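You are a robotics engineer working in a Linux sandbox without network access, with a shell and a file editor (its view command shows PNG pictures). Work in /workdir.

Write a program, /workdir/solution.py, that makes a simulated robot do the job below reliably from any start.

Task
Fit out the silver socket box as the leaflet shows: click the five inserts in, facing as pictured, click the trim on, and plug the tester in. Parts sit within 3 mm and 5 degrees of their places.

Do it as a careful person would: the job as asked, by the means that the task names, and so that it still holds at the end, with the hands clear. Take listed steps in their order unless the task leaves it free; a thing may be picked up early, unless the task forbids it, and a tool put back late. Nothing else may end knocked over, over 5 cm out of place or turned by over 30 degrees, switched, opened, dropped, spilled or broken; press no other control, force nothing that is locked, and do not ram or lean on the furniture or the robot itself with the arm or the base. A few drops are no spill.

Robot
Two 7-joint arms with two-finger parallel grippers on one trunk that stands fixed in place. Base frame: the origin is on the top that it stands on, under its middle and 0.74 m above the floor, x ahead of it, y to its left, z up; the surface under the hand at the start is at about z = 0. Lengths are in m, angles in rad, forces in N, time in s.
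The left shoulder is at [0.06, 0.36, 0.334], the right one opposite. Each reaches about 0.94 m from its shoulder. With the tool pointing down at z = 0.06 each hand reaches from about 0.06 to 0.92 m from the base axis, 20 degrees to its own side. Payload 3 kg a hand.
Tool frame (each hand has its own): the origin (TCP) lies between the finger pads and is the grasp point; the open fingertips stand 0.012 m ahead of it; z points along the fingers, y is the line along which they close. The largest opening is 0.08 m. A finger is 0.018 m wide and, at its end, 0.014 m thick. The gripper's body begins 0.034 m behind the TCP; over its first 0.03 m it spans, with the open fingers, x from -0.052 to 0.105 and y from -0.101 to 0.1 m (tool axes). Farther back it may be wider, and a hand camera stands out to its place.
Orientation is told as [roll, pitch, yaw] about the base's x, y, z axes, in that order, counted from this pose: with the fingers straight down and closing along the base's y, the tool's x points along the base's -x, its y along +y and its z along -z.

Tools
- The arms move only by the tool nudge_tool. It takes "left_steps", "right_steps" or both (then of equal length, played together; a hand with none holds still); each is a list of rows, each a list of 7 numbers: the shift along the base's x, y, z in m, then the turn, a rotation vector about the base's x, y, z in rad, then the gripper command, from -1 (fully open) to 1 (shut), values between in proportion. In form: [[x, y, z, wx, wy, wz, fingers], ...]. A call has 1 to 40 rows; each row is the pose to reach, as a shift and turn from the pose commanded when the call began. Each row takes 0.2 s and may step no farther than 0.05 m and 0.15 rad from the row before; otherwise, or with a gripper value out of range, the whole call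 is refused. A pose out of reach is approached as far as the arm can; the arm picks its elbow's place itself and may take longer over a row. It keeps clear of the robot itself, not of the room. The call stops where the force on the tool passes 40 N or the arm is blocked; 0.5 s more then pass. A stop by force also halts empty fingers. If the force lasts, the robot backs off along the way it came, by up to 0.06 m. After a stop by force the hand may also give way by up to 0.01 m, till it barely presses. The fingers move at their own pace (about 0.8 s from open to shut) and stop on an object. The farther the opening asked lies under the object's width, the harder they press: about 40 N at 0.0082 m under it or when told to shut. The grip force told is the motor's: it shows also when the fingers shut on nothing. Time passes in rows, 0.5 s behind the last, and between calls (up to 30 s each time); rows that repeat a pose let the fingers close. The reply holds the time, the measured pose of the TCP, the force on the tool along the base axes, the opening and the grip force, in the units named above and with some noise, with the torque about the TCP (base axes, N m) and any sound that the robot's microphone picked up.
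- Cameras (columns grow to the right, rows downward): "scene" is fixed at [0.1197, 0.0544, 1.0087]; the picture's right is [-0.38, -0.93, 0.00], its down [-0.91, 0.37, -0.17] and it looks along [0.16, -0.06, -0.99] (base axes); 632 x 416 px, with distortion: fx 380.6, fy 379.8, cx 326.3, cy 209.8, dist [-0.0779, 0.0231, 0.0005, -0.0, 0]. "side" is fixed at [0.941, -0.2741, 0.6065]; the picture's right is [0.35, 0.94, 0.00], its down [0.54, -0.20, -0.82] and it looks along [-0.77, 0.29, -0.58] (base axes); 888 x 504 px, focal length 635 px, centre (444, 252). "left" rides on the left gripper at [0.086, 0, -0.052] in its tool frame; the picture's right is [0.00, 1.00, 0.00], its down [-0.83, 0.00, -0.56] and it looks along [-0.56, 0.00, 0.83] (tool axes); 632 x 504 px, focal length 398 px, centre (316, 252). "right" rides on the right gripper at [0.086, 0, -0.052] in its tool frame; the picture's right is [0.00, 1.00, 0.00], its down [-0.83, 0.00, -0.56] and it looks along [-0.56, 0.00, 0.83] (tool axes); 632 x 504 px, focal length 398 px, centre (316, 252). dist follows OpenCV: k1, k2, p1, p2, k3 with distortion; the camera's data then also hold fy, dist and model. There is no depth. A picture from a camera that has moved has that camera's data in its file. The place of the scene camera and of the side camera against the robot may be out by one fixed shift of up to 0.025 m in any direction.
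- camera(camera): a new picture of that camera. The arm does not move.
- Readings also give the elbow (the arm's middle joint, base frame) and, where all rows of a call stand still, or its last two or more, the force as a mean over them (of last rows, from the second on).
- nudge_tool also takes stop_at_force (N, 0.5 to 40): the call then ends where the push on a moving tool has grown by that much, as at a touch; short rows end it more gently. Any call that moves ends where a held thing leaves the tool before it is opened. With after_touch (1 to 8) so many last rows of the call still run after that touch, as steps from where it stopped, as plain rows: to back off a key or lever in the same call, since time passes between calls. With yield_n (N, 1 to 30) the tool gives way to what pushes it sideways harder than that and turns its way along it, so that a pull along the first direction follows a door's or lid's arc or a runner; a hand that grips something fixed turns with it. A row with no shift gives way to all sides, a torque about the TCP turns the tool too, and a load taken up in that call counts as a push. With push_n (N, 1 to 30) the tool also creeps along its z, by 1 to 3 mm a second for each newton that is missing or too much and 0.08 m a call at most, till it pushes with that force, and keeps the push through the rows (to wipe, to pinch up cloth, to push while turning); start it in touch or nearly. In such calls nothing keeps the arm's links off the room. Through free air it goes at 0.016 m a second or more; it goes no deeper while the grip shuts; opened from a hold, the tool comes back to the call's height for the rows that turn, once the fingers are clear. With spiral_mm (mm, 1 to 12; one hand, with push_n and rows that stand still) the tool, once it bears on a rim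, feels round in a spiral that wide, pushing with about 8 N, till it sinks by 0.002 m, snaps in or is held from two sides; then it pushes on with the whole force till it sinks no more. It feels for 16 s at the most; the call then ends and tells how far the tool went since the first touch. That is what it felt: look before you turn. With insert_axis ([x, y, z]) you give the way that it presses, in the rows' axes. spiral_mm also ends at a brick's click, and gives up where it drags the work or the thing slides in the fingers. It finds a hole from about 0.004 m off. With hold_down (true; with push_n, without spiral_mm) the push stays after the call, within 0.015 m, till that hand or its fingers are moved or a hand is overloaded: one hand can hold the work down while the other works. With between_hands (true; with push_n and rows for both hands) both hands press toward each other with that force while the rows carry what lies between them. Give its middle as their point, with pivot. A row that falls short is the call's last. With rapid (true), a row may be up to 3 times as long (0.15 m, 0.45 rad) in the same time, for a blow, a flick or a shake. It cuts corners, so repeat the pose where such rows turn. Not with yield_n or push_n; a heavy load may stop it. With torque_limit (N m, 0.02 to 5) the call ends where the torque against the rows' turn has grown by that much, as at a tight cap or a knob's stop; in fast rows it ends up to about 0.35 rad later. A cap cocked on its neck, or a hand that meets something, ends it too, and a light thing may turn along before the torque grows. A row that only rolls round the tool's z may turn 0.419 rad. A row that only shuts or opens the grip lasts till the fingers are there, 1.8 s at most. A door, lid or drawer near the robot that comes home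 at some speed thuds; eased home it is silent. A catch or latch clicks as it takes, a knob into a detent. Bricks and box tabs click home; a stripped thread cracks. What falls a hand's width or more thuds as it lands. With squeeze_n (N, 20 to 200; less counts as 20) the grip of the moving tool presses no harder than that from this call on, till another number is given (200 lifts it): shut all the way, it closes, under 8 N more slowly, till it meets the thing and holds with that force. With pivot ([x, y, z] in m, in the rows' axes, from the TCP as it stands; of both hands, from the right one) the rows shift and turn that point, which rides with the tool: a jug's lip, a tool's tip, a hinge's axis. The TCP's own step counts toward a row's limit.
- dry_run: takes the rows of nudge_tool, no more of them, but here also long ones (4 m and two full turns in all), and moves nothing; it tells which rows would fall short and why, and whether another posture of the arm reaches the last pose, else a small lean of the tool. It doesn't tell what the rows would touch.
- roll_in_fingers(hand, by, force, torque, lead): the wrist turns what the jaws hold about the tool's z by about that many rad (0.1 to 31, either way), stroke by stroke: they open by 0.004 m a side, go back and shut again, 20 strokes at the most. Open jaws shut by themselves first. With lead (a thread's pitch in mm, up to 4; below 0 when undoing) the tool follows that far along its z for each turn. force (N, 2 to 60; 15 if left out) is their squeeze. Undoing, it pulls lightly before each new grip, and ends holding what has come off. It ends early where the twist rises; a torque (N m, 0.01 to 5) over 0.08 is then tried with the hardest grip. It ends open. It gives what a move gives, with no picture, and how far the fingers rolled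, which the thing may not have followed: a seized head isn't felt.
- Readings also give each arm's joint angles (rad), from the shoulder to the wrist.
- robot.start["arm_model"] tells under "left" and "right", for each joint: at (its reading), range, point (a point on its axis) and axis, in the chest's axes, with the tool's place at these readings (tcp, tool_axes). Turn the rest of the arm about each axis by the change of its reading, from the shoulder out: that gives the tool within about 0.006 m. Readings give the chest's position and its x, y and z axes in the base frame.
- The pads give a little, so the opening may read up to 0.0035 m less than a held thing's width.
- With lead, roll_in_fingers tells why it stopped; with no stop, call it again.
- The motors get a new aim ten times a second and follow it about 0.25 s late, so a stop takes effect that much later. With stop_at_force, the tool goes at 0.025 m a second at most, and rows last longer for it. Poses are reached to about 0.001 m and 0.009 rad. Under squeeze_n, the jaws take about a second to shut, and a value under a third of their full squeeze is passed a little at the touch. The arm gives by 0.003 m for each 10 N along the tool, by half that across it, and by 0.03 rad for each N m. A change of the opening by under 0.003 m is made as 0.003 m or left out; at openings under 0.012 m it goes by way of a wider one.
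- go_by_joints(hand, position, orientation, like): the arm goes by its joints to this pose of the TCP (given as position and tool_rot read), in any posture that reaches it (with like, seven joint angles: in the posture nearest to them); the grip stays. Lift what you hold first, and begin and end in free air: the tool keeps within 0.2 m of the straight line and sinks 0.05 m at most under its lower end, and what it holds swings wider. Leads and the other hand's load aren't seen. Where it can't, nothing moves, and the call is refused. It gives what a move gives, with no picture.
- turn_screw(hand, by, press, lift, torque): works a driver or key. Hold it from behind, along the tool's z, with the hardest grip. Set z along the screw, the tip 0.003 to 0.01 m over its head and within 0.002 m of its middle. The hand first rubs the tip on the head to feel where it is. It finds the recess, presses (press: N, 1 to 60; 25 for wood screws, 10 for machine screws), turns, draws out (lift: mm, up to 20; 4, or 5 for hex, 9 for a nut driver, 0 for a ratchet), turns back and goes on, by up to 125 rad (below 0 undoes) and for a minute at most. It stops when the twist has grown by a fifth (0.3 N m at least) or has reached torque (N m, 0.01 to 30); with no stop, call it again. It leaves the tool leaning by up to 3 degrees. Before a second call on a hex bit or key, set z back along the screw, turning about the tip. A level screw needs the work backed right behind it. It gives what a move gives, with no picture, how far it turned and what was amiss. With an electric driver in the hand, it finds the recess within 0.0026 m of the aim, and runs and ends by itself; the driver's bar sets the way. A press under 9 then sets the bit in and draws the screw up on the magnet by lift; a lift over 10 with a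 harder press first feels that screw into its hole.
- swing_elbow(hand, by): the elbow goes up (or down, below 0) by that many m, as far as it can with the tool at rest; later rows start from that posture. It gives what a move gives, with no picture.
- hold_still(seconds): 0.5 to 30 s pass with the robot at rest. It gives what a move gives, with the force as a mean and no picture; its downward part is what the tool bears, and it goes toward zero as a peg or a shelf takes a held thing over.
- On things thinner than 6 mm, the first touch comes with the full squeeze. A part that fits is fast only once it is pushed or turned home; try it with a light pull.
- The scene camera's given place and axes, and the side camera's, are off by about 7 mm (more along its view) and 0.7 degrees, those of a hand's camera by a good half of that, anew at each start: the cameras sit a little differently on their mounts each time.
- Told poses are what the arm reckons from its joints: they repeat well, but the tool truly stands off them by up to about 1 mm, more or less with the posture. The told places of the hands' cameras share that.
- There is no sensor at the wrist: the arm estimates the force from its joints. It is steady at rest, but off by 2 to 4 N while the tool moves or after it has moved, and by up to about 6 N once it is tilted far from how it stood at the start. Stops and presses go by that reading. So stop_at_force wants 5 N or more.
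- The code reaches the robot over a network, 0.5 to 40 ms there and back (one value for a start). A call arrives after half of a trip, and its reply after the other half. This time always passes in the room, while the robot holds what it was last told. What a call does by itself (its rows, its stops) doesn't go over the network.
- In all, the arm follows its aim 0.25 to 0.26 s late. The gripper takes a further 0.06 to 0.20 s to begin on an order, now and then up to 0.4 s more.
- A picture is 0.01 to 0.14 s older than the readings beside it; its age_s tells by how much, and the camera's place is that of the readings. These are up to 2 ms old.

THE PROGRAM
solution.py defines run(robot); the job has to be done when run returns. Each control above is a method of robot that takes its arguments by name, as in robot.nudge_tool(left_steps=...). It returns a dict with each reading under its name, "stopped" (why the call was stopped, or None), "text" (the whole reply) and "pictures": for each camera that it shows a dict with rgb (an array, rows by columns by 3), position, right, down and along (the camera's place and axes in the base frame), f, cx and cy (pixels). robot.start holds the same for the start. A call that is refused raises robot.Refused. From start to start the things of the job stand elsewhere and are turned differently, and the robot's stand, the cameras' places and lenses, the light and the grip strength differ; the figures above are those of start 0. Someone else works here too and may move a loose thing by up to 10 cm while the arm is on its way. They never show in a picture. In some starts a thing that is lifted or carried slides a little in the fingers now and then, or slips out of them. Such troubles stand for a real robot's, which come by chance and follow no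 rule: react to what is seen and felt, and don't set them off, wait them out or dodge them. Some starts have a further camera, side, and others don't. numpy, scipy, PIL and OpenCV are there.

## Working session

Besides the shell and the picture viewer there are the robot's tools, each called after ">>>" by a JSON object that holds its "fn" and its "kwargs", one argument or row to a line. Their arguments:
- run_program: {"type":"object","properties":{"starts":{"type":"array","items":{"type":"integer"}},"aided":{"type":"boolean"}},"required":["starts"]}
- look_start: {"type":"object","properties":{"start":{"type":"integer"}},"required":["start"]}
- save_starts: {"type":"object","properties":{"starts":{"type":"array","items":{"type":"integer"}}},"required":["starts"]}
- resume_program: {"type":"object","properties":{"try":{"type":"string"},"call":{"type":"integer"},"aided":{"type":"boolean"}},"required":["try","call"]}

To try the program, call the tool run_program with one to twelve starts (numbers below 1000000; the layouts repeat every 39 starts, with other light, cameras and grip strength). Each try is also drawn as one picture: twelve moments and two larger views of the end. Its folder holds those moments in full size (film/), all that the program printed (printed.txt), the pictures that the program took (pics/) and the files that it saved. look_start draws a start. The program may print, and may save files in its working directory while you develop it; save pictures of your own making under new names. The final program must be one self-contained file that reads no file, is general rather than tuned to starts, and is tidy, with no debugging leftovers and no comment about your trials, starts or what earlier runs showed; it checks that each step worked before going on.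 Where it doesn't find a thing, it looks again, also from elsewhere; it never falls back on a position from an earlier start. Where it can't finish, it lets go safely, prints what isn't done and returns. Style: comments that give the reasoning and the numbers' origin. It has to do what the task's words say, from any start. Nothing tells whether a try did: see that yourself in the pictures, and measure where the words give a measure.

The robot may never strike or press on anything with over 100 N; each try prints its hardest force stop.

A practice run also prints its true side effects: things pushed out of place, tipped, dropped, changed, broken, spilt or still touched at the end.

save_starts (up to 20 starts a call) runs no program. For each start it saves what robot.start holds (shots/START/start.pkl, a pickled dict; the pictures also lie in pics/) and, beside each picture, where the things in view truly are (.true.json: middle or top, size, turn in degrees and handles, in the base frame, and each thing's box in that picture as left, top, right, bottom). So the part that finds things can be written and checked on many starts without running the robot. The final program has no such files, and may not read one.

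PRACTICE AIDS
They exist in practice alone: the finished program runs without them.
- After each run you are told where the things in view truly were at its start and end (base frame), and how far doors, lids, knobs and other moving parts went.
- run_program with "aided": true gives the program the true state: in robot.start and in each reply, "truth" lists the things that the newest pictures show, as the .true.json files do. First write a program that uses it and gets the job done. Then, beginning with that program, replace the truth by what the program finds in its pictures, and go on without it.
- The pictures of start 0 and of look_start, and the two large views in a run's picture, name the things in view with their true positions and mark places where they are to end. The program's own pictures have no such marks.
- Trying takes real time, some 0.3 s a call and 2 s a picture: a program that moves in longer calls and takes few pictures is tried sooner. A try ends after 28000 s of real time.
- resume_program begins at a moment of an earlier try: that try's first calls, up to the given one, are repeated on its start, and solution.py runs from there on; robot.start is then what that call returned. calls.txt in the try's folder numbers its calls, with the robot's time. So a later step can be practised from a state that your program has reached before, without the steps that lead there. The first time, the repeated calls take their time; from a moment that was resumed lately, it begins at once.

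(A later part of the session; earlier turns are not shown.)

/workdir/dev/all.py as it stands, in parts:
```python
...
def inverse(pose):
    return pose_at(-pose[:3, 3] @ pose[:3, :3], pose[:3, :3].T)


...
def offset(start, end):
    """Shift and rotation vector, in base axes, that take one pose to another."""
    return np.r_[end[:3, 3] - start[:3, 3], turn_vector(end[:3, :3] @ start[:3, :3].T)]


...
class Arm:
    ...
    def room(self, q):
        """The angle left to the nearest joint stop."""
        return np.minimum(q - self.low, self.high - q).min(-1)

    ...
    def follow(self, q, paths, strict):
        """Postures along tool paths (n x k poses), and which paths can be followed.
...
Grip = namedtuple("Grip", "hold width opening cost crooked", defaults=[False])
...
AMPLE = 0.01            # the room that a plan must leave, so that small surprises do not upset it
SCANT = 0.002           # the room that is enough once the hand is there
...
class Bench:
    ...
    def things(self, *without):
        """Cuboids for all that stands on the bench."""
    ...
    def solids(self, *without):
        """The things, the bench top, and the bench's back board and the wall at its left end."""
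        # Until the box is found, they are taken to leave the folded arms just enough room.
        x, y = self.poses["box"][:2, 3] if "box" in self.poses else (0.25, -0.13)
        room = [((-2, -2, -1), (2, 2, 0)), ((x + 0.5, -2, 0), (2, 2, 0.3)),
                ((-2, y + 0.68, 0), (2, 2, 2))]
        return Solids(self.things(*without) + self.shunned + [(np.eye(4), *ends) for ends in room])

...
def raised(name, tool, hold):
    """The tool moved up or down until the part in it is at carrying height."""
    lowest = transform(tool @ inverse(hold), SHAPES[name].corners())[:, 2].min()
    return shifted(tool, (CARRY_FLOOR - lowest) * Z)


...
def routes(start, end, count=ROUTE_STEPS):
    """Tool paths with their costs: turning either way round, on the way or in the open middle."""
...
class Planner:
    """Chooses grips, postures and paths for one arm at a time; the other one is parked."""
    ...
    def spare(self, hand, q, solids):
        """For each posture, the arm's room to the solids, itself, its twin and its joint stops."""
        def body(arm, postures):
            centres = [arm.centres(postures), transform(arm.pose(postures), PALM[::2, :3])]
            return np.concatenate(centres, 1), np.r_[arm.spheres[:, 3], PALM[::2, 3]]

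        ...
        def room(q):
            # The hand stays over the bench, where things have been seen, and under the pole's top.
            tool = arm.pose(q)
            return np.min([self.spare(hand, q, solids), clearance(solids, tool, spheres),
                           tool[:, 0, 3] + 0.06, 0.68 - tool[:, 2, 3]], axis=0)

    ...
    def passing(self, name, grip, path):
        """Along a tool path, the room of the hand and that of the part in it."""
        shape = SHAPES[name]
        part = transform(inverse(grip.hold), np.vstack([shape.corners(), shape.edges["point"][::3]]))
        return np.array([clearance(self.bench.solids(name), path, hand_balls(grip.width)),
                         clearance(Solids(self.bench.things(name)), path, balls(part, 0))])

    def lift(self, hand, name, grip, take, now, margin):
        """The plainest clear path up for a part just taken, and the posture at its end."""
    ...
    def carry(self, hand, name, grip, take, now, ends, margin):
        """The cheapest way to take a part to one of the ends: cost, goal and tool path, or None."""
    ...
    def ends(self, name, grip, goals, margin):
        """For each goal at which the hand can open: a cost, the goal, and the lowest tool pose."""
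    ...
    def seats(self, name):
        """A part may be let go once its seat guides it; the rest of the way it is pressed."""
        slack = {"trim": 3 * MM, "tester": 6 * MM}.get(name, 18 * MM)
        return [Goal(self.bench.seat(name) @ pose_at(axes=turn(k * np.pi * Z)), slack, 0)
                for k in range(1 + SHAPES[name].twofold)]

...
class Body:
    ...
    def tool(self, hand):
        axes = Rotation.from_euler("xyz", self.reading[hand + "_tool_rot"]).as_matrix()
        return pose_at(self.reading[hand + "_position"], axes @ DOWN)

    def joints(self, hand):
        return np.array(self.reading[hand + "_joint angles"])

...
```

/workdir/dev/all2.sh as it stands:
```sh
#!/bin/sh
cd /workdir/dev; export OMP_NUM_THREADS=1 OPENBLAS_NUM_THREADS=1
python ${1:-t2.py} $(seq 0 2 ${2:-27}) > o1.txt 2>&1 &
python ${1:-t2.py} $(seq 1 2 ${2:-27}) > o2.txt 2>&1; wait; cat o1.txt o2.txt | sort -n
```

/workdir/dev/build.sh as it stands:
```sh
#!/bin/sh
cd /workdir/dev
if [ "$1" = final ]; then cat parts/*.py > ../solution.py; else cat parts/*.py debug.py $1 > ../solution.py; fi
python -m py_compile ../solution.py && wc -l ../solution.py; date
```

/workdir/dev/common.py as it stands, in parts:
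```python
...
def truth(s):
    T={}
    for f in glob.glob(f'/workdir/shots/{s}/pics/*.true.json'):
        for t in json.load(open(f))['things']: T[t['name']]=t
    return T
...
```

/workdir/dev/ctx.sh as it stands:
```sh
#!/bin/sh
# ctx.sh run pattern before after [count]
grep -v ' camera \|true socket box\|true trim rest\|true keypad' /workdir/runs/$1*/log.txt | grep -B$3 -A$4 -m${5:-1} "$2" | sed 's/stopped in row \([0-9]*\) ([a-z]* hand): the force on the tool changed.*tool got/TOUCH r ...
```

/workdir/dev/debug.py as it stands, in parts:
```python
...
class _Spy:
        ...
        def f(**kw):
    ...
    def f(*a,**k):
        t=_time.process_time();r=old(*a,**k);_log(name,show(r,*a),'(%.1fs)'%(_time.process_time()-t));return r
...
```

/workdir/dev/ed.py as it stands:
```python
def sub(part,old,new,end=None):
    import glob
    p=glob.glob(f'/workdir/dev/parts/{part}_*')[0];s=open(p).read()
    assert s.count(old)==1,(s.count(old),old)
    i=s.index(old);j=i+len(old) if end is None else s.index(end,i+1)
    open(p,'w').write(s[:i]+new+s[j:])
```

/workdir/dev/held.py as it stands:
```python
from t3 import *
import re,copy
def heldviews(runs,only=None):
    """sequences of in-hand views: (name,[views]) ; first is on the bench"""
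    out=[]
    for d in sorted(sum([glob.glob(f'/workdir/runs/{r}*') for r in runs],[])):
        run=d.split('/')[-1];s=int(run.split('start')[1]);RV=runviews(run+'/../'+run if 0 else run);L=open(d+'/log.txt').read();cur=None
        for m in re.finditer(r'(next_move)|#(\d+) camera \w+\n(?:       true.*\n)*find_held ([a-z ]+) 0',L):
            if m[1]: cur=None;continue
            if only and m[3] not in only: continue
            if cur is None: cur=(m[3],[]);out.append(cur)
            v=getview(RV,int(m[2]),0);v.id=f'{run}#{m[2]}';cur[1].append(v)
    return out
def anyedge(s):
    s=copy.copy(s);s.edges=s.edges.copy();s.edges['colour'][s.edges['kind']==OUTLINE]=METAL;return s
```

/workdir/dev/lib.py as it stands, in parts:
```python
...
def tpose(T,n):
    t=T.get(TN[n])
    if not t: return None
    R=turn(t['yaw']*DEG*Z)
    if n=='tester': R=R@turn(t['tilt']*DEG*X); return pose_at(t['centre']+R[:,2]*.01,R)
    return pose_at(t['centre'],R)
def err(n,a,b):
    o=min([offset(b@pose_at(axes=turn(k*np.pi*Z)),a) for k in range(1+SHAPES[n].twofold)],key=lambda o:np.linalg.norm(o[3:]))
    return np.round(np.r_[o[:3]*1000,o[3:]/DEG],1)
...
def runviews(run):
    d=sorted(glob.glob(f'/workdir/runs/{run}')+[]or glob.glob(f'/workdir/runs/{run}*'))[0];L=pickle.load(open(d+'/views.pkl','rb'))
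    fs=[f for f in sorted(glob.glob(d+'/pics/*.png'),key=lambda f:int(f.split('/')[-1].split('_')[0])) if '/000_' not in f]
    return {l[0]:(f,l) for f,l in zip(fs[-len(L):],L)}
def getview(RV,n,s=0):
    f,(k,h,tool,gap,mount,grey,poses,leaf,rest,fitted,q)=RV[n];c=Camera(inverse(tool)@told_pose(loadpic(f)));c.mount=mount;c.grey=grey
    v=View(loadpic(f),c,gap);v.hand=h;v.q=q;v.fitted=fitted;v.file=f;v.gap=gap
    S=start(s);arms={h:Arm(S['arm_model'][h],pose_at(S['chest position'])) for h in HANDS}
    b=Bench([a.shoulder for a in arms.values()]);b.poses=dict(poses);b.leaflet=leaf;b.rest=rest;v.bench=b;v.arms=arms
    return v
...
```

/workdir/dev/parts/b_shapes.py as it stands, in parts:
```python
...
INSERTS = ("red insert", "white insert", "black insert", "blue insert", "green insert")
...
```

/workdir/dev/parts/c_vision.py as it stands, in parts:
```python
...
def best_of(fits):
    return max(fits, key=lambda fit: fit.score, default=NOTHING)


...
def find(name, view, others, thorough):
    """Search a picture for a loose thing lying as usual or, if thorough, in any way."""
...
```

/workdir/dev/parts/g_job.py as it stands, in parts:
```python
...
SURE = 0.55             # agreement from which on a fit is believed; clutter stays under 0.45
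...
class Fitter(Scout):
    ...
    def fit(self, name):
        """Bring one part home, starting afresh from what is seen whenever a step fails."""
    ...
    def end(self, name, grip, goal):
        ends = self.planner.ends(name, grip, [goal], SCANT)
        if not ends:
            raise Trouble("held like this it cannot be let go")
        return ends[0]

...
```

```bash
cd /workdir/dev; cat > u8.py <<'E'
from lib import *
np.set_printoptions(precision=2,suppress=True,linewidth=200)
for run,s,n,name in (('032_start5',5,39,'red insert'),('032_start13',13,142,'blue insert')):
    RV=runviews(run);v=getview(RV,n,s);b=v.bench;P=Planner(v.arms,b);h=v.hand
    g=Grip(inverse(b.poses[name])@v.tool,.045,.061,0);goal=P.seats(name)[0];ends=P.ends(name,g,[goal],SCANT)
    up,q=P.lift(h,name,g,v.tool,v.q[h],SCANT);print(run,'q',v.q[h],'lift',up is not None,q, P.carry(h,name,g,v.tool,v.q[h],ends,SCANT) is not None)
    if up is None: continue
    print(offset(up[0],up[-1]),P.lift(h,name,g,v.tool,v.q[h],AMPLE)[1])
    over=raised(name,ends[0][2],g.hold)
    for l,route in routes(up[-1],over):
        qq,good=v.arms[h].follow(q,route[None],False)
        print(round(l,2),good,'room',v.arms[h].room(qq[0]).min(),'spare',P.spare(h,qq[0],b.solids(name)).min(),P.passing(name,g,route).min(1)*1000,np.abs(np.diff(qq[0],axis=0)).max())
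E
python u8.py; head -30 u2.py; head -30 u3.py
```

```text
032_start5 q [-0.23  0.32  0.93  2.83 -0.62  0.46  0.57] lift True [-1.    0.17  1.83  2.8  -0.22  0.66  0.29] False
[0.02 0.02 0.07 0.   0.   0.  ] [-1.    0.17  1.83  2.8  -0.22  0.66  0.29]
0.7 [False] room -0.026136081660420363 spare -0.056088108866910735 [20.2 26. ] 0.26884761326511064
0.75 [False] room -0.028566047234636738 spare -0.05597399365183835 [20.2 26. ] 0.2591672969107387
1.07 [False] room -0.046936629806362706 spare -0.05506469718996544 [20.2 26. ] 0.4486879940861188
1.06 [False] room -0.4320577518119548 spare -0.06480866277179322 [20.2 26. ] 0.24522384568788413
1.12 [False] room -0.44508061219612216 spare -0.06676209182941832 [20.2 26. ] 0.24657308615134835
1.48 [False] room -0.8430797254986104 spare -0.12646195882479155 [20.2 26. ] 0.28282820560724
032_start13 q [-1.41  0.25  0.96  2.96 -0.25  0.67  0.34] lift True [-1.31 -0.44  1.2   2.97  0.6   1.09 -0.27] False
[0.   0.   0.07 0.   0.   0.  ] [-1.62 -0.07  1.42  2.76  0.26  1.    0.06]
0.42 [False] room -0.03583995781206628 spare -0.005375993671809942 [12.69 18.  ] 0.054132191928416784
0.57 [ True] room 0.05850280672777419 spare 0.008775421009166128 [35.89 18.  ] 0.07088003465834847
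0.77 [ True] room 0.062031319491995696 spare 0.009304697923799354 [36.46 18.  ] 0.21335051980674952
1.34 [False] room -0.8714419586855975 spare -0.1307162938028396 [22.91 18.  ] 0.20384405382125226
1.44 [False] room -1.0346321605641733 spare -0.15519482408462598 [33.82 18.  ] 0.22988639665128185
1.8 [False] room -1.1612261795584546 spare -0.1741839269337682 [42.6 18. ] 0.33987509755506795
from t3 import *
import re
from scipy.optimize import least_squares
def mk(d):
    L,W,a,b,t=d
    s=Shape("dark",spacing=5)
    s.walls(rectangle(-L,L,-W,W),-t,t,"dark")
    for x in BAYS: s.walls(rectangle(x-a,x+a,-b,b)[::-1],-t,t,"dark")
    s.cuboids=SHAPES['trim'].cuboids;s.patches=SHAPES['trim'].patches
    return s
V=[]
for run in ('023_start0','023_start3','023_start4','023_start11','023_start14'):
    RV=runviews(run);T=open(f'../runs/{run}/log.txt').read();T=T[T.index('===== trim'):]
    ks=[int(m[1]) for m in re.finditer(r'#(\d+) camera',T)]
    for k in ks[:2]+(ks[3:6] if '14' in run else []):
        v=getview(RV,k,0);p=v.bench.poses.get('trim',None)
        if p is None: continue
        f=refine([v],SHAPES['trim'],p,(),LOOSE);V.append([v,f.pose,run,k])
d=np.array([136,29,23.2,23.2,4.])
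for it in range(4):
    s=mk(d);S=[mk(d+.01*e) for e in np.eye(5)];A=[];B=[]
    for e in V:
        v=e[0];f=refine([v],s,e[1],(),LOOSE);e[1]=f.pose
        m=match(v,s,f.pose,(),2.5);own=transform(inverse(f.pose),m.edges['point'])
        idx=np.linalg.norm(own[:,None]-s.edges['point'][None],axis=2).argmin(1)
        J=np.array([(((t.edges['point'][idx]-s.edges['point'][idx])@f.pose[:3,:3].T)*m.gradient).sum(1)/.01 for t in S]).T
        J=np.c_[J,np.ones(len(J))]
        r,w=equations(m,f.pose[:3,3],2.5);wt=np.sqrt(m.trust)/(1+(m.miss/1.25)**2);J=J*wt[:,None]
        P=np.eye(len(r))-r@np.linalg.pinv(r);A.append(P@J);B.append(P@w)
        if it in(0,3): print(e[2],e[3],round(f.score,2),pp(f.pose))
from held import *
import lib
S=[s for s in heldviews(['023','019','017'],['trim']) if s[0]=='trim' and len(s[1])>1]
base=SHAPES['trim']
def var(anyg,crease):
    s=base.on_any_ground() if anyg else copy.deepcopy(base)
    if crease:
        for x in BAYS:
            for sg in(1,-1): s.edge((x+sg*23.1,-23.1,3.8),(x+sg*23.1,23.1,3.8),Z,-sg*X,'metal',BORDER)
    s.on_any_ground=lambda:s
    return s
rng=np.random.default_rng(0)
for a,c in ((1,0),(0,0),(1,1),(0,1)):
    sh=var(a,c);E=[];sc=[];rng=np.random.default_rng(0)
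    for n,vs in S[:4]+S[-6:]:
        v=vs[0];f=refine([v],base,v.bench.poses['trim'],(),LEVEL);hold=inverse(f.pose)@v.tool
        f=refine([vs[1]],base,vs[1].tool@inverse(hold),(),SLIDING,vs[1].tool[:3,:3]);hold=inverse(f.pose)@vs[1].tool
        for v in vs[1:]:
            for d in [(0,0,0),*(rng.uniform(-1,1,(3,3))*[.006,0,.003])]:
                f=find_held(v,sh,hold@pose_at(d),True);o=offset(inverse(hold),inverse(v.tool)@f.pose);E.append(np.linalg.norm(o*[1,1,1,.1,.1,.1])*1000);sc.append(f.score)
    E=np.array(E);print(a,c,len(E),np.percentile(E,[50,90,97,100]).round(1),(E>1.5).sum(),np.percentile(sc,[0,10,50]).round(2))
```

```bash
cd /workdir/dev; python - <<'E'
from ed import sub
sub('g','''            way = self.planner.carry(hand, name, grip, body.tool(hand), body.joints(hand),
                                     [self.end(name, grip, plan.goal)], SCANT)
''','''            task = hand, name, grip, body.tool(hand), body.joints(hand), [self.end(name, grip, plan.goal)]
            way = self.planner.carry(*task, AMPLE) or self.planner.carry(*task, SCANT)
''')
E
cat > reg.py <<'E'
from lib import *
import os
D={}
for d in sorted(glob.glob('../runs/*/views.pkl')):
    d=d.split('/')[2]
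    if int(d[:3])>=19 and 'find black insert' in open(f'../runs/{d}/log.txt').read(): D[int(d.split('start')[1])]=d
for s in map(int,sys.argv[1:]):
    if s not in D: continue
    RV=runviews(D[s]);ks=sorted(RV);T=truth(s)
    late={RV[k][1][1]:RV[k][1][4] for k in ks};V=[getview(RV,k,s) for k in ks[:4]]
    for v in V: v.camera.mount=late[v.hand]
    b=getview(RV,ks[-1],s).bench;b.poses={'box':b.poses['box']};b.rest=None;w=''
    for name in ("trim", "stand", "tester", *sorted(INSERTS, key=lambda n: "black" in n)):
        fits=[find(name, view, b.things(), False) for view in V];fit=best_of(fits);t=tpose(T,name)
        if fit.score>SURE: b.poses[name]=fit.pose
        bad=lambda f:t is not None and f.pose is not None and np.abs(err(name,f.pose,t)).max()>6
        w+=f' {name[:4]} {fit.score:.2f}'+('!!'+str(err(name,fit.pose,t)) if bad(fit) else '')+''.join(f'?{f.score:.2f}' for f in fits if f.score>.5 and bad(f))
    print(s,w,flush=True)
E
./all2.sh reg.py
```

```text
0  trim 0.95 stan 0.85 test 0.93 red  0.91 whit 0.24!![218.7 342.4   0.    0.   -0.    9.2] blue 0.92 gree 0.96 blac 0.74!![ 6.1 -0.  -0.1  0.  -0.1  0.6]?0.74
2  trim 0.96 stan 0.87 test 0.82 red  0.95 whit 0.85 blue 0.80 gree 0.92 blac 0.84
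3  trim 0.96 stan 0.82 test 0.90 red  0.94 whit 0.88 blue 0.85 gree 0.94 blac 0.90
4  trim 0.95 stan 0.79 test 0.80 red  0.93 whit 0.81 blue 0.86 gree 0.90 blac 0.90
5  trim 0.97 stan 0.82 test 0.82 red  0.95 whit 0.80 blue 0.87 gree 0.86 blac 0.85
6  trim 0.97 stan 0.87 test 0.84 red  0.94 whit 0.84 blue 0.92 gree 0.90 blac 0.87
7  trim 0.97 stan 0.88 test 0.88 red  0.95 whit 0.84 blue 0.84 gree 0.90 blac 0.86
9  trim 0.95 stan 0.85 test 0.76 red  0.90 whit 0.81 blue 0.90 gree 0.93 blac 0.87
11  trim 0.96 stan 0.73 test 0.69!![  0.6  -1.4  -4.5 -13.   -0.6  -0.3]?0.51?0.69?0.60 red  0.94 whit 0.84 blue 0.89 gree 0.90 blac 0.82
12  trim 0.96 stan 0.86 test 0.78 red  0.95 whit 0.87 blue 0.83 gree 0.92 blac 0.86
13  trim 0.97 stan 0.84 test 0.77 red  0.92 whit 0.80 blue 0.92 gree 0.86 blac 0.92
14  trim 0.97 stan 0.84 test 0.89 red  0.94 whit 0.90 blue 0.88 gree 0.93 blac 0.88
22  trim 0.97 stan 0.87 test 0.74 red  0.96 whit 0.85 blue 0.88 gree 0.93 blac 0.84
23  trim 0.98 stan 0.92 test 0.86 red  0.89 whit 0.88 blue 0.89 gree 0.94 blac 0.83
24  trim 0.95 stan 0.89 test 0.80 red  0.92 whit 0.81 blue 0.90 gree 0.91 blac 0.86
```

```bash
cd /workdir/dev; ./build.sh
```

```text
2104 ../solution.py
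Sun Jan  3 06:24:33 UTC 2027
```

>>> {"fn": "run_program", "kwargs": {
  "starts": [5,8,9,10,11,12,15,16,18,21,25,27],
  "aided": true
}}

```text
start 5: the program ran to its end; ended at 883 s after 425 calls; force stops 0; side effects: none; picture: runs/035_start5/film.png
truly, at the start (base frame, m): red breaker insert middle [0.237, -0.129, 0.019], turned 43.0 degrees; white socket insert middle [0.191, 0.378, 0.019], turned -178.0 degrees; black socket insert middle [0.458, 0.078, 0.019], turned 6.0 degrees; blue charger insert middle [0.361, 0.341, 0.019], turned 105.0 degrees; green network insert middle [0.294, 0.419, 0.019], turned 98.0 degrees; black trim frame middle [0.35, 0.087, 0.016], turned -97.0 degrees; yellow socket tester middle [0.101, 0.011, 0.018], turned -46.0 degrees; socket box leaflet middle [0.614, 0.274, 0.133], turned -88.0 degrees; trim rest middle [0.35, 0.087, 0.006], turned -97.0 degrees; keypad lock leaflet middle [0.9, -0.025, 0.133], turned 90.0 degrees
truly, at the end (base frame, m): red breaker insert middle [0.25, 0.279, 0.031], turned -90.0 degrees; white socket insert middle [0.25, 0.227, 0.031], turned 90.0 degrees; black socket insert middle [0.25, 0.175, 0.031], turned 90.0 degrees; blue charger insert middle [0.25, 0.123, 0.031], turned -90.0 degrees; green network insert middle [0.25, 0.071, 0.031], turned -90.0 degrees; black trim frame middle [0.25, 0.175, 0.046], turned -90.0 degrees; yellow socket tester middle [0.25, 0.227, 0.059], turned -90.0 degrees; socket box leaflet middle [0.614, 0.274, 0.133], turned -88.0 degrees
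red insert: no way to carry it
tester: things do not lie as they did
tester: it does not enter its seat
tester: it does not enter its seat
All parts are fitted.

start 8: the program ran to its end; ended at 542 s after 280 calls; force stops 0; side effects: none; picture: runs/035_start8/film.png
truly, at the start (base frame, m): red breaker insert middle [0.193, 0.011, 0.019], turned -163.0 degrees; white socket insert middle [0.196, -0.145, 0.019], turned -1.0 degrees; black socket insert middle [0.393, -0.175, 0.019], turned 87.0 degrees; blue charger insert middle [0.262, 0.259, 0.019], turned -112.0 degrees; green network insert middle [0.083, 0.218, 0.019], turned 70.0 degrees; black trim frame middle [0.396, 0.068, 0.016], turned -85.0 degrees; yellow socket tester middle [0.09, -0.108, 0.018], turned 39.0 degrees; socket box leaflet middle [0.639, -0.001, 0.133], turned -98.0 degrees; trim rest middle [0.396, 0.068, 0.006], turned -85.0 degrees; tester stand middle [0.245, -0.245, 0.013], turned -90.0 degrees
truly, at the end (base frame, m): red breaker insert middle [0.3, 0.079, 0.031], turned -90.0 degrees; white socket insert middle [0.3, 0.027, 0.031], turned -90.0 degrees; black socket insert middle [0.3, -0.025, 0.031], turned 90.0 degrees; blue charger insert middle [0.3, -0.077, 0.031], turned -90.0 degrees; green network insert middle [0.3, -0.129, 0.031], turned -90.0 degrees; black trim frame middle [0.3, -0.025, 0.046], turned -90.0 degrees; yellow socket tester middle [0.3, 0.027, 0.059], turned -90.0 degrees
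tester: things do not lie as they did
All parts are fitted.

start 9: the program ran to its end; ended at 556 s after 285 calls; force stops 0; side effects: none; picture: runs/035_start9/film.png
truly, at the start (base frame, m): red breaker insert middle [0.217, -0.275, 0.019], turned -102.0 degrees; white socket insert middle [0.206, -0.002, 0.019], turned -125.0 degrees; black socket insert middle [0.196, -0.117, 0.019], turned -116.0 degrees; blue charger insert middle [0.432, 0.249, 0.019], turned -95.0 degrees; green network insert middle [0.216, 0.275, 0.019], turned -29.0 degrees; black trim frame middle [0.409, 0.053, 0.016], turned -92.0 degrees; yellow socket tester middle [0.041, -0.181, 0.018], turned -113.0 degrees; socket box leaflet middle [0.583, -0.07, 0.133], turned -96.0 degrees; trim rest middle [0.409, 0.053, 0.006], turned -92.0 degrees; tester stand middle [0.245, -0.195, 0.013], turned -90.0 degrees
truly, at the end (base frame, m): red breaker insert middle [0.3, 0.129, 0.031], turned -90.0 degrees; white socket insert middle [0.3, 0.077, 0.031], turned -90.0 degrees; black socket insert middle [0.3, 0.025, 0.031], turned -90.0 degrees; blue charger insert middle [0.3, -0.027, 0.031], turned -90.0 degrees; green network insert middle [0.3, -0.079, 0.031], turned -90.0 degrees; black trim frame middle [0.3, 0.025, 0.046], turned -90.0 degrees; yellow socket tester middle [0.3, 0.077, 0.059], turned -90.0 degrees
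tester: it cannot be made out between the fingers
All parts are fitted.

start 10: the program ran to its end; ended at 607 s after 299 calls; force stops 0; side effects: none; picture: runs/035_start10/film.png
truly, at the start (base frame, m): red breaker insert middle [0.419, -0.475, 0.019], turned 47.0 degrees; white socket insert middle [0.161, 0.052, 0.019], turned 106.0 degrees; black socket insert middle [0.177, -0.199, 0.019], turned -68.0 degrees; blue charger insert middle [0.461, 0.201, 0.019], turned 131.0 degrees; green network insert middle [0.207, 0.241, 0.019], turned 15.0 degrees; black trim frame middle [0.422, -0.014, 0.016], turned -104.0 degrees; yellow socket tester middle [0.356, -0.352, 0.018], turned -161.0 degrees; socket box leaflet middle [0.64, -0.178, 0.133], turned -95.0 degrees; trim rest middle [0.422, -0.014, 0.006], turned -104.0 degrees; tester stand middle [0.245, -0.345, 0.013], turned -90.0 degrees
truly, at the end (base frame, m): red breaker insert middle [0.3, -0.021, 0.031], turned -90.0 degrees; white socket insert middle [0.3, -0.073, 0.031], turned 90.0 degrees; black socket insert middle [0.3, -0.125, 0.031], turned -90.0 degrees; blue charger insert middle [0.3, -0.177, 0.031], turned -90.0 degrees; green network insert middle [0.3, -0.229, 0.031], turned -90.0 degrees; black trim frame middle [0.3, -0.125, 0.046], turned -90.0 degrees; yellow socket tester middle [0.3, -0.073, 0.059], turned -90.0 degrees; tester stand middle [0.245, -0.345, 0.013], turned -90.0 degrees
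green insert: it has not clicked in
All parts are fitted.

start 11: the program ran to its end; ended at 512 s after 254 calls; force stops 0; side effects: none; picture: runs/035_start11/film.png
truly, at the start (base frame, m): red breaker insert middle [0.126, -0.089, 0.019], turned -93.0 degrees; white socket insert middle [0.523, 0.285, 0.019], turned -107.0 degrees; black socket insert middle [0.428, -0.231, 0.019], turned 175.0 degrees; blue charger insert middle [0.211, 0.124, 0.019], turned -102.0 degrees; green network insert middle [0.199, 0.252, 0.019], turned -172.0 degrees; black trim frame middle [0.39, 0.05, 0.016], turned -79.0 degrees; yellow socket tester middle [0.294, -0.209, 0.02], turned -177.0 degrees; socket box leaflet middle [0.621, 0.002, 0.133], turned -96.0 degrees; trim rest middle [0.39, 0.05, 0.006], turned -79.0 degrees
truly, at the end (base frame, m): red breaker insert middle [0.3, 0.079, 0.031], turned -90.0 degrees; white socket insert middle [0.3, 0.027, 0.031], turned -90.0 degrees; black socket insert middle [0.3, -0.025, 0.031], turned -90.0 degrees; blue charger insert middle [0.3, -0.077, 0.031], turned -90.0 degrees; green network insert middle [0.3, -0.129, 0.031], turned -90.0 degrees; black trim frame middle [0.3, -0.025, 0.046], turned -90.0 degrees; yellow socket tester middle [0.3, 0.027, 0.059], turned -90.0 degrees
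tester: things do not lie as they did
tester: things do not lie as they did
tester: things do not lie as they did
All parts are fitted.

start 12: the program ran to its end; ended at 594 s after 306 calls; force stops 0; side effects: none; picture: runs/035_start12/film.png
truly, at the start (base frame, m): red breaker insert middle [0.102, -0.191, 0.019], turned -33.0 degrees; white socket insert middle [0.243, 0.059, 0.019], turned 99.0 degrees; black socket insert middle [0.351, -0.188, 0.019], turned -73.0 degrees; blue charger insert middle [0.067, 0.189, 0.019], turned 79.0 degrees; green network insert middle [0.303, 0.313, 0.019], turned 168.0 degrees; black trim frame middle [0.406, 0.132, 0.016], turned -95.0 degrees; yellow socket tester middle [0.167, 0.194, 0.018], turned -74.0 degrees; socket box leaflet middle [0.579, 0.161, 0.133], turned -95.0 degrees; trim rest middle [0.406, 0.132, 0.006], turned -95.0 degrees; keypad lock leaflet middle [0.95, -0.125, 0.133], turned 90.0 degrees
truly, at the end (base frame, m): red breaker insert middle [0.3, 0.179, 0.031], turned -90.0 degrees; white socket insert middle [0.3, 0.127, 0.031], turned 90.0 degrees; black socket insert middle [0.3, 0.075, 0.031], turned -90.0 degrees; blue charger insert middle [0.3, 0.023, 0.031], turned -90.0 degrees; green network insert middle [0.3, -0.029, 0.031], turned -90.0 degrees; black trim frame middle [0.3, 0.075, 0.046], turned -90.0 degrees; yellow socket tester middle [0.3, 0.127, 0.059], turned -90.0 degrees
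trim: it left the fingers
All parts are fitted.

start 15: the program ran to its end; ended at 531 s after 282 calls; force stops 0; side effects: none; picture: runs/035_start15/film.png
truly, at the start (base frame, m): red breaker insert middle [0.413, -0.353, 0.019], turned -169.0 degrees; white socket insert middle [0.169, 0.098, 0.019], turned 148.0 degrees; black socket insert middle [0.131, -0.134, 0.019], turned -140.0 degrees; blue charger insert middle [0.275, 0.192, 0.019], turned 167.0 degrees; green network insert middle [0.396, 0.259, 0.019], turned 166.0 degrees; black trim frame middle [0.401, -0.089, 0.016], turned -87.0 degrees; yellow socket tester middle [0.156, -0.045, 0.018], turned -55.0 degrees; socket box leaflet middle [0.642, -0.042, 0.133], turned -92.0 degrees; trim rest middle [0.401, -0.089, 0.006], turned -87.0 degrees; tester stand middle [0.245, -0.245, 0.013], turned -90.0 degrees
truly, at the end (base frame, m): red breaker insert middle [0.3, 0.079, 0.031], turned -90.0 degrees; white socket insert middle [0.3, 0.027, 0.031], turned 90.0 degrees; black socket insert middle [0.3, -0.025, 0.031], turned -90.0 degrees; blue charger insert middle [0.3, -0.077, 0.031], turned -90.0 degrees; green network insert middle [0.3, -0.129, 0.031], turned -90.0 degrees; black trim frame middle [0.3, -0.025, 0.046], turned -90.0 degrees; yellow socket tester middle [0.3, 0.027, 0.059], turned -90.0 degrees
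All parts are fitted.

start 16: the program ran to its end; ended at 516 s after 266 calls; force stops 0; side effects: none; picture: runs/035_start16/film.png
truly, at the start (base frame, m): red breaker insert middle [0.418, -0.192, 0.019], turned 93.0 degrees; white socket insert middle [0.224, 0.347, 0.019], turned 122.0 degrees; black socket insert middle [0.106, -0.031, 0.019], turned -54.0 degrees; blue charger insert middle [0.281, 0.266, 0.019], turned 172.0 degrees; green network insert middle [0.19, 0.236, 0.019], turned -74.0 degrees; black trim frame middle [0.388, 0.045, 0.016], turned -108.0 degrees; yellow socket tester middle [0.293, -0.253, 0.018], turned 141.0 degrees; socket box leaflet middle [0.594, 0.074, 0.133], turned -93.0 degrees; trim rest middle [0.388, 0.045, 0.006], turned -108.0 degrees
truly, at the end (base frame, m): red breaker insert middle [0.25, 0.129, 0.031], turned -90.0 degrees; white socket insert middle [0.25, 0.077, 0.031], turned 90.0 degrees; black socket insert middle [0.25, 0.025, 0.031], turned -90.0 degrees; blue charger insert middle [0.25, -0.027, 0.031], turned -90.0 degrees; green network insert middle [0.25, -0.079, 0.031], turned -90.0 degrees; black trim frame middle [0.25, 0.025, 0.046], turned -90.0 degrees; yellow socket tester middle [0.25, 0.077, 0.059], turned -90.0 degrees
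blue insert: it left the fingers
All parts are fitted.

start 18: the program ran to its end; ended at 521 s after 268 calls; force stops 0; side effects: none; picture: runs/035_start18/film.png
truly, at the start (base frame, m): red breaker insert middle [0.226, -0.278, 0.019], turned -124.0 degrees; white socket insert middle [0.107, 0.116, 0.019], turned -76.0 degrees; black socket insert middle [0.411, -0.131, 0.019], turned -3.0 degrees; blue charger insert middle [0.219, 0.325, 0.019], turned 57.0 degrees; green network insert middle [0.333, 0.426, 0.019], turned 93.0 degrees; black trim frame middle [0.394, 0.153, 0.016], turned -88.0 degrees; yellow socket tester middle [0.16, -0.098, 0.018], turned -108.0 degrees; socket box leaflet middle [0.661, 0.024, 0.133], turned -85.0 degrees; trim rest middle [0.394, 0.153, 0.006], turned -88.0 degrees; tester stand middle [0.245, -0.145, 0.013], turned -90.0 degrees
truly, at the end (base frame, m): red breaker insert middle [0.3, 0.179, 0.031], turned -90.0 degrees; white socket insert middle [0.3, 0.127, 0.031], turned -90.0 degrees; black socket insert middle [0.3, 0.075, 0.031], turned 90.0 degrees; blue charger insert middle [0.3, 0.023, 0.031], turned -90.0 degrees; green network insert middle [0.3, -0.029, 0.031], turned -90.0 degrees; black trim frame middle [0.3, 0.075, 0.046], turned -90.0 degrees; yellow socket tester middle [0.3, 0.127, 0.059], turned -90.0 degrees
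All parts are fitted.

start 21: the program ran to its end; ended at 493 s after 263 calls; force stops 0; side effects: none; picture: runs/035_start21/film.png
truly, at the start (base frame, m): red breaker insert middle [0.182, -0.017, 0.019], turned -20.0 degrees; white socket insert middle [0.209, 0.454, 0.019], turned 46.0 degrees; black socket insert middle [0.441, -0.143, 0.019], turned -152.0 degrees; blue charger insert middle [0.299, 0.349, 0.019], turned -170.0 degrees; green network insert middle [0.386, 0.273, 0.019], turned 86.0 degrees; black trim frame middle [0.359, 0.026, 0.016], turned -87.0 degrees; yellow socket tester middle [0.337, -0.24, 0.018], turned -31.0 degrees; socket box leaflet middle [0.622, 0.031, 0.133], turned -85.0 degrees; trim rest middle [0.359, 0.026, 0.006], turned -87.0 degrees; tester stand middle [0.195, -0.195, 0.013], turned -90.0 degrees
truly, at the end (base frame, m): red breaker insert middle [0.25, 0.129, 0.031], turned -90.0 degrees; white socket insert middle [0.25, 0.077, 0.031], turned -90.0 degrees; black socket insert middle [0.25, 0.025, 0.031], turned -90.0 degrees; blue charger insert middle [0.25, -0.027, 0.031], turned -90.0 degrees; green network insert middle [0.25, -0.079, 0.031], turned -90.0 degrees; black trim frame middle [0.25, 0.025, 0.046], turned -90.0 degrees; yellow socket tester middle [0.25, 0.077, 0.059], turned -90.0 degrees
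All parts are fitted.

start 25: the program ran to its end; ended at 540 s after 275 calls; force stops 0; side effects: none; picture: runs/035_start25/film.png
truly, at the start (base frame, m): red breaker insert middle [0.129, -0.1, 0.019], turned 104.0 degrees; white socket insert middle [0.367, 0.384, 0.019], turned 125.0 degrees; black socket insert middle [0.483, -0.157, 0.019], turned -83.0 degrees; blue charger insert middle [0.457, 0.424, 0.019], turned 159.0 degrees; green network insert middle [0.181, 0.197, 0.019], turned -109.0 degrees; black trim frame middle [0.396, 0.179, 0.016], turned -86.0 degrees; yellow socket tester middle [0.203, 0.037, 0.018], turned 97.0 degrees; socket box leaflet middle [0.635, 0.226, 0.133], turned -94.0 degrees; keypad lock leaflet middle [0.95, -0.025, 0.133], turned 90.0 degrees; trim rest middle [0.396, 0.179, 0.006], turned -86.0 degrees
truly, at the end (base frame, m): red breaker insert middle [0.3, 0.279, 0.031], turned -90.0 degrees; white socket insert middle [0.3, 0.227, 0.031], turned 90.0 degrees; black socket insert middle [0.3, 0.175, 0.031], turned -90.0 degrees; blue charger insert middle [0.3, 0.123, 0.031], turned -90.0 degrees; green network insert middle [0.3, 0.071, 0.031], turned -90.0 degrees; black trim frame middle [0.3, 0.175, 0.046], turned -90.0 degrees; yellow socket tester middle [0.3, 0.227, 0.059], turned -90.0 degrees
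All parts are fitted.

start 27: the program ran to its end; ended at 546 s after 279 calls; force stops 0; side effects: none; picture: runs/035_start27/film.png
truly, at the start (base frame, m): red breaker insert middle [0.204, -0.039, 0.019], turned -141.0 degrees; white socket insert middle [0.147, -0.2, 0.019], turned -5.0 degrees; black socket insert middle [0.353, -0.431, 0.019], turned 19.0 degrees; blue charger insert middle [0.491, 0.16, 0.019], turned -87.0 degrees; green network insert middle [0.231, 0.239, 0.019], turned 168.0 degrees; black trim frame middle [0.44, -0.169, 0.016], turned -80.0 degrees; yellow socket tester middle [0.25, -0.296, 0.026], turned -31.0 degrees; socket box leaflet middle [0.646, -0.124, 0.133], turned -99.0 degrees; trim rest middle [0.44, -0.169, 0.006], turned -80.0 degrees; tester stand middle [0.245, -0.345, 0.013], turned -90.0 degrees
truly, at the end (base frame, m): red breaker insert middle [0.3, -0.021, 0.031], turned -90.0 degrees; white socket insert middle [0.3, -0.073, 0.031], turned -90.0 degrees; black socket insert middle [0.3, -0.125, 0.031], turned 90.0 degrees; blue charger insert middle [0.3, -0.177, 0.031], turned -90.0 degrees; green network insert middle [0.3, -0.229, 0.031], turned -90.0 degrees; black trim frame middle [0.3, -0.125, 0.046], turned -90.0 degrees; yellow socket tester middle [0.3, -0.073, 0.059], turned 90.0 degrees; tester stand middle [0.245, -0.346, 0.013], turned -90.0 degrees
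All parts are fitted.
```

```bash
cd /workdir/dev; cp -r parts parts_v2; ./ctx.sh 035_start5 'does not enter' 75 22 | cut -c1-150
```

```text
 #257 t516 nudge l [ 309.6 -159.5 31.3] [-0.2 40.9 44.7] F [-2.8 -0.6 3.4] gap 40.3 
 true yellow socket tester (0.317, -0.153, 0.02, -46.0, 92)
 #258 t518 nudge l [ 309.7 -159.4 31.2] [-0.1 40.9 44.8] F [-1.5 -2. -1.4] gap 48.1 
 true yellow socket tester (0.318, -0.153, 0.018, -46.0, 90)
 #259 t521 nudge l [ 336.9 -131.2 74.2] [ 0.1 40.5 45.4] F [ 0.1 0.6 -1.7] gap 48.1 
next_move tester left take [ 307.7 -162.3 20.5 -180. 25. -135. ] goal [249.3 227.1 68.5 0. 0. -89.9] slack 0.006 open 0.056 
 #260 t523 go_by l [326.3 -61.7 201.7] [ 0. 40.4 45.5] F [ 0.5 1.4 -0.6] gap 48.1 dq 0.01
 #261 t526 go_by l [242. -73.5 96. ] [ -31.3 -3.9 -143.8] F [-1.4 -0.6 -3.4] gap 48.1 dq 0.01
 #262 t530 go_by l [ 285.4 -184.5 88.1] [ 0. -25. 45.] F [ 0.6 1.6 -2.8] gap 48.1 dq 0.03
 #263 t532 nudge l [ 285.2 -184.5 88.4] [ 0. -25. 45.] F [ 0.3 1.6 -2.2] gap 79.9 
refit tester 0.80 [ 310.6 -160.3 17.8 90.1 -0. -45.9] d[ 0.6 -0.3 0. 0. -0. -0.9] 
 #265 t534 nudge l [ 285.2 -184.5 88.3] [ 0. -25. 45.] F [ 0.3 1.5 -2. ] gap 55.9 
 #266 t536 nudge l [ 297.3 -172.8 52.3] [ 0.1 -25.1 44. ] F [-3.1 2.5 -0.9] gap 55.9 
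 #267 t539 nudge l [ 308.7 -163.2 20.6] [ 0. -25.1 44. ] F [ 0.2 0.7 -1.3] gap 55.9 
find_held tester 0.70 d[ 0.6 0.6 -1.1 0. 0. -0. ] 
 #269 t540 nudge l [ 308.6 -163.2 20.8] [ 0. -25.1 44. ] F [ 0.1 0.6 -1.4] gap 40.0 
 true yellow socket tester (0.318, -0.154, 0.018, -46.0, 90)
 #270 t548 nudge l [268.4 48.9 98.4] [ 0.2 21.6 -152.5] F [ 1.6 0.5 -1.3] gap 40.0 
 true yellow socket tester (0.262, 0.045, 0.087, 117.0, 43)
 #271 t555 nudge l [251.6 226.1 107.5] [-0.2 65.1 0. ] F [-2.9 1. -4. ] gap 40.0 
 true yellow socket tester (0.249, 0.226, 0.093, -90.0, 0)
find_held tester 0.72 d[-2.3 -1.2 2.8 0. 3.9 -0. ] 
box_in [0.7 0.2 0.7 0. 0. 0.2] 
 #273 t557 nudge l [253.6 228.3 97.7] [ 0.1 60.8 0.5] F [-0.8 0.6 -2.7] gap 40.0 
 true yellow socket tester (0.252, 0.228, 0.084, -90.0, 4)
find_held tester 0.71 d[-0. 0. -0. 0. -0. 0.] 
box_in [0.7 0.1 1.6 0.1 0. 0.2] 
 #275 t558 nudge l [253.7 228.2 97.8] [ 0.1 60.8 0.5] F [-0.7 0.3 -2.8] gap 40.0 
 #276 t558 nudge l [253.2 227.7 97.8] [ 0.4 61.2 0.7] F [-1.5 -0.5 -3.6] gap 40.0 
 true yellow socket tester (0.252, 0.228, 0.083, -90.0, 4)
 #277 t560 nudge l [253.1 228. 91.5] [ 0.4 61.2 0.7] F [-1. 0.1 -3.1] gap 40.0 TOUCH r8 
 true yellow socket tester (0.252, 0.228, 0.078, -90.0, 4)
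 #278 t565 nudge l [253.4 228. 91.4] [-0.1 61.5 0.2] F [-2.6 0.6 14.9] gap 40.0 
 true yellow socket tester (0.252, 0.228, 0.078, -90.0, 3)
 #279 t566 nudge l [253.3 228. 91.4] [-0.1 61.4 0.2] F [-1.1 0.9 -1.9] gap 40.0 TOUCH r3 
 #280 t571 nudge l [253.5 228. 91.4] [ 0. 61.5 0.2] F [-4.6 0.1 16.5] gap 40.0 
 #281 t572 nudge l [253.6 228.1 91.4] [ 0. 61.7 0.2] F [-1.7 0.4 -0.4] gap 40.0 TOUCH r4 
 #282 t573 nudge l [253.2 227.9 106.5] [-0.3 61.2 -0.1] F [-2.1 1.1 -4. ] gap 40.0 
 true yellow socket tester (0.252, 0.228, 0.093, -90.0, 4)
 true yellow socket tester (0.252, 0.228, 0.093, -90.0, 3)
find_held tester 0.71 d[-0. -0. -0. 0. 0. 0.] 
box_in [1. 0.3 1.7 0.1 0. 0.2] 
 #284 t574 nudge l [253.3 228. 98.8] [ 0.8 61.1 0.9] F [-2.1 -0.8 -2.1] gap 40.0 
 true yellow socket tester (0.252, 0.228, 0.085, -90.0, 4)
find_held tester 0.70 d[-0. -0. 0. 0. -0. -0.] 
box_in [0.7 0.1 1.7 0.1 0. 0.2] 
 #286 t575 nudge l [253.2 227.9 98.9] [ 0.7 61.1 0.9] F [-2.1 -0.7 -2. ] gap 40.0 
 #287 t578 nudge l [253.5 228. 91.7] [ 0.7 61.1 0.9] F [-1.7 0.7 -2.4] gap 40.0 TOUCH r9 
 true yellow socket tester (0.252, 0.228, 0.078, -90.0, 4)
 #288 t582 nudge l [253.9 227.9 91.6] [ 0.3 61.4 0.4] F [-3.8 0.2 15.2] gap 40.0 
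 true yellow socket tester (0.252, 0.228, 0.078, -90.0, 3)
 #289 t584 nudge l [253.9 228. 91.6] [ 0.1 61.6 0.2] F [-2.2 -0.5 -1.3] gap 40.0 TOUCH r3 
 #290 t588 nudge l [254.7 227.8 91.5] [ 0. 61.4 0.1] F [-3.8 0.6 15.9] gap 40.0 
 true yellow socket tester (0.253, 0.228, 0.078, -90.0, 3)
 #291 t589 nudge l [254.9 227.8 91.5] [ 0. 61.5 0.1] F [-1.9 -0.2 -1.6] gap 40.0 TOUCH r3 
 #292 t590 nudge l [254. 227.8 106.4] [ 0. 61.5 0.1] F [-2.5 0.8 -4.4] gap 40.0 
 true yellow socket tester (0.252, 0.228, 0.093, -90.0, 3)
find_held tester 0.71 d[ 0. 0. -0. 0. 0. 0.] 
box_in [0.8 0.2 1.6 0.1 0. 0.2] 
 #294 t592 nudge l [253.3 228.2 98.7] [ 0.8 60.9 1.3] F [-1.6 1.2 -2.4] gap 40.0 
 true yellow socket tester (0.252, 0.228, 0.085, -89.0, 3)
find_held tester 0.70 d[-0. 0. 0. 0. -0. -0.] 
box_in [0.9 0.1 1.9 0.1 0. 0.2] 
 #296 t593 nudge l [253.3 228.1 98.7] [ 0.7 60.9 0.7] F [-2.4 1.2 -2.4] gap 40.0 
 true yellow socket tester (0.252, 0.228, 0.085, -90.0, 3)
 #297 t593 nudge l [253.3 228.2 98.6] [-0.3 61. -0.2] F [-2.5 1.5 -3.2] gap 40.0 
 #298 t596 nudge l [253.3 228.1 91.5] [-0.3 60.9 -0.2] F [-1.4 1.4 -1.7] gap 40.0 TOUCH r10 
 true yellow socket tester (0.252, 0.228, 0.078, -90.0, 3)
 #299 t600 nudge l [253.8 227.7 91.5] [ 0. 61.3 0. ] F [-4. 0.9 16. ] gap 40.0 
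 #300 t602 nudge l [253.7 227.8 91.4] [ 0. 61.4 0. ] F [-3.9 -0.2 -1.6] gap 40.0 TOUCH r3 
 #301 t606 nudge l [254. 227.4 91.5] [ 0. 61.2 0. ] F [-5. 1.6 15.5] gap 40.0 
 true yellow socket tester (0.252, 0.227, 0.078, -90.0, 3)
 #302 t607 nudge l [254.2 227.3 91.5] [ 0. 61.4 0. ] F [-2. -0.4 -2.7] gap 40.0 TOUCH r3 
 #303 t608 nudge l [253.5 227.7 106.2] [-0.3 60.9 0.3] F [-1.9 0.2 -5. ] gap 40.0 
 true yellow socket tester (0.252, 0.227, 0.093, -89.0, 3)
TROUBLE it does not enter its seat
 #304 t616 nudge l [270.1 35.4 97.9] [ 0.5 18.4 -163.3] F [ 1.1 0.9 -3.7] gap 40.0 
 true yellow socket tester (0.263, 0.033, 0.086, 107.0, 46)
 #305 t623 nudge l [ 308.7 -162.6 30. ] [ -0.6 -25.1 44.1] F [-1.7 2.6 -2.5] gap 40.0 
 true yellow socket tester (0.318, -0.153, 0.027, -46.0, 89)
 #306 t624 nudge l [ 308.9 -163.4 21. ] [ -0.1 -24.8 43.9] F [-1.9 2.1 -0.6] gap 40.0 
 true yellow socket tester (0.319, -0.154, 0.018, -46.0, 89)
 #307 t626 nudge l [ 308.8 -163.4 21. ] [ -0.1 -24.8 43.9] F [-1.9 2.3 -0.8] gap 48.1 
 true yellow socket tester (0.319, -0.154, 0.018, -46.0, 90)
 #308 t628 nudge l [ 290.4 -180.8 75.3] [ -0.1 -24.8 43.9] F [ 0.7 2.4 -1.6] gap 48.1 
 #309 t630 go_by l [ 310.1 -193.5 250.8] [ 0. 14. 90.2] F [ 1.7 -0.5 -1.4] gap 48.1 dq 0.01
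 #310 t632 nudge l [ 310.1 -193.5 250.7] [ 0.2 14.4 90.2] F [ 1.2 0.2 -1.9] gap 79.9 
find tester False 0.75 [ 310.4 -160.9 17.8 90. -0. -45.4] 
refit tester 0.00 [249.3 227.1 68.5 0. 0. -89.9] d[0. 0. 0. 0. 0. 0.] 
find_seated tester 0.00 [249.3 227.1 68.5 0. 0. -89.9] d[0. 0. 0. 0. 0. 0.] 
next_move tester left take [ 309. -162.3 20.8 180. 0. 44.6] goal [ 310. -160. 17.8 90. 0. -45. ] slack 0 open 0.056 (2.1s)
 #312 t638 go_by l [ 308.7 -162.2 95.5] [ -0.1 -0.2 -135.5] F [-0.7 1.2 -2.4] gap 79.9 dq 0.01
refit tester 0.70 [ 311.6 -160. 18.5 95.4 -1.2 -44. ] d[ 1.2 0.9 0.6 3.1 -4.7 1.4] 
 #314 t641 nudge l [ 308.7 -162.2 95.5] [ -0.1 -0.2 -135.1] F [-0.4 1.4 -2.4] gap 55.9 
 #315 t643 nudge l [ 307.3 -163.6 56.9] [ 1. 5.6 -134.1] F [-0.4 0.3 -3.3] gap 55.9 
 #316 t646 nudge l [ 309.6 -161.3 21. ] [ 1.4 5.9 -134. ] F [ 0.2 -0.5 -0.4] gap 55.9 
find_held tester 0.49 d[ 0.9 0.6 -0.8 0. -0. -0. ] 
 #318 t648 nudge l [ 309.7 -161.3 21.1] [ 1.4 5.9 -134. ] F [ 0.2 -0.4 -0.3] gap 40.0 
```

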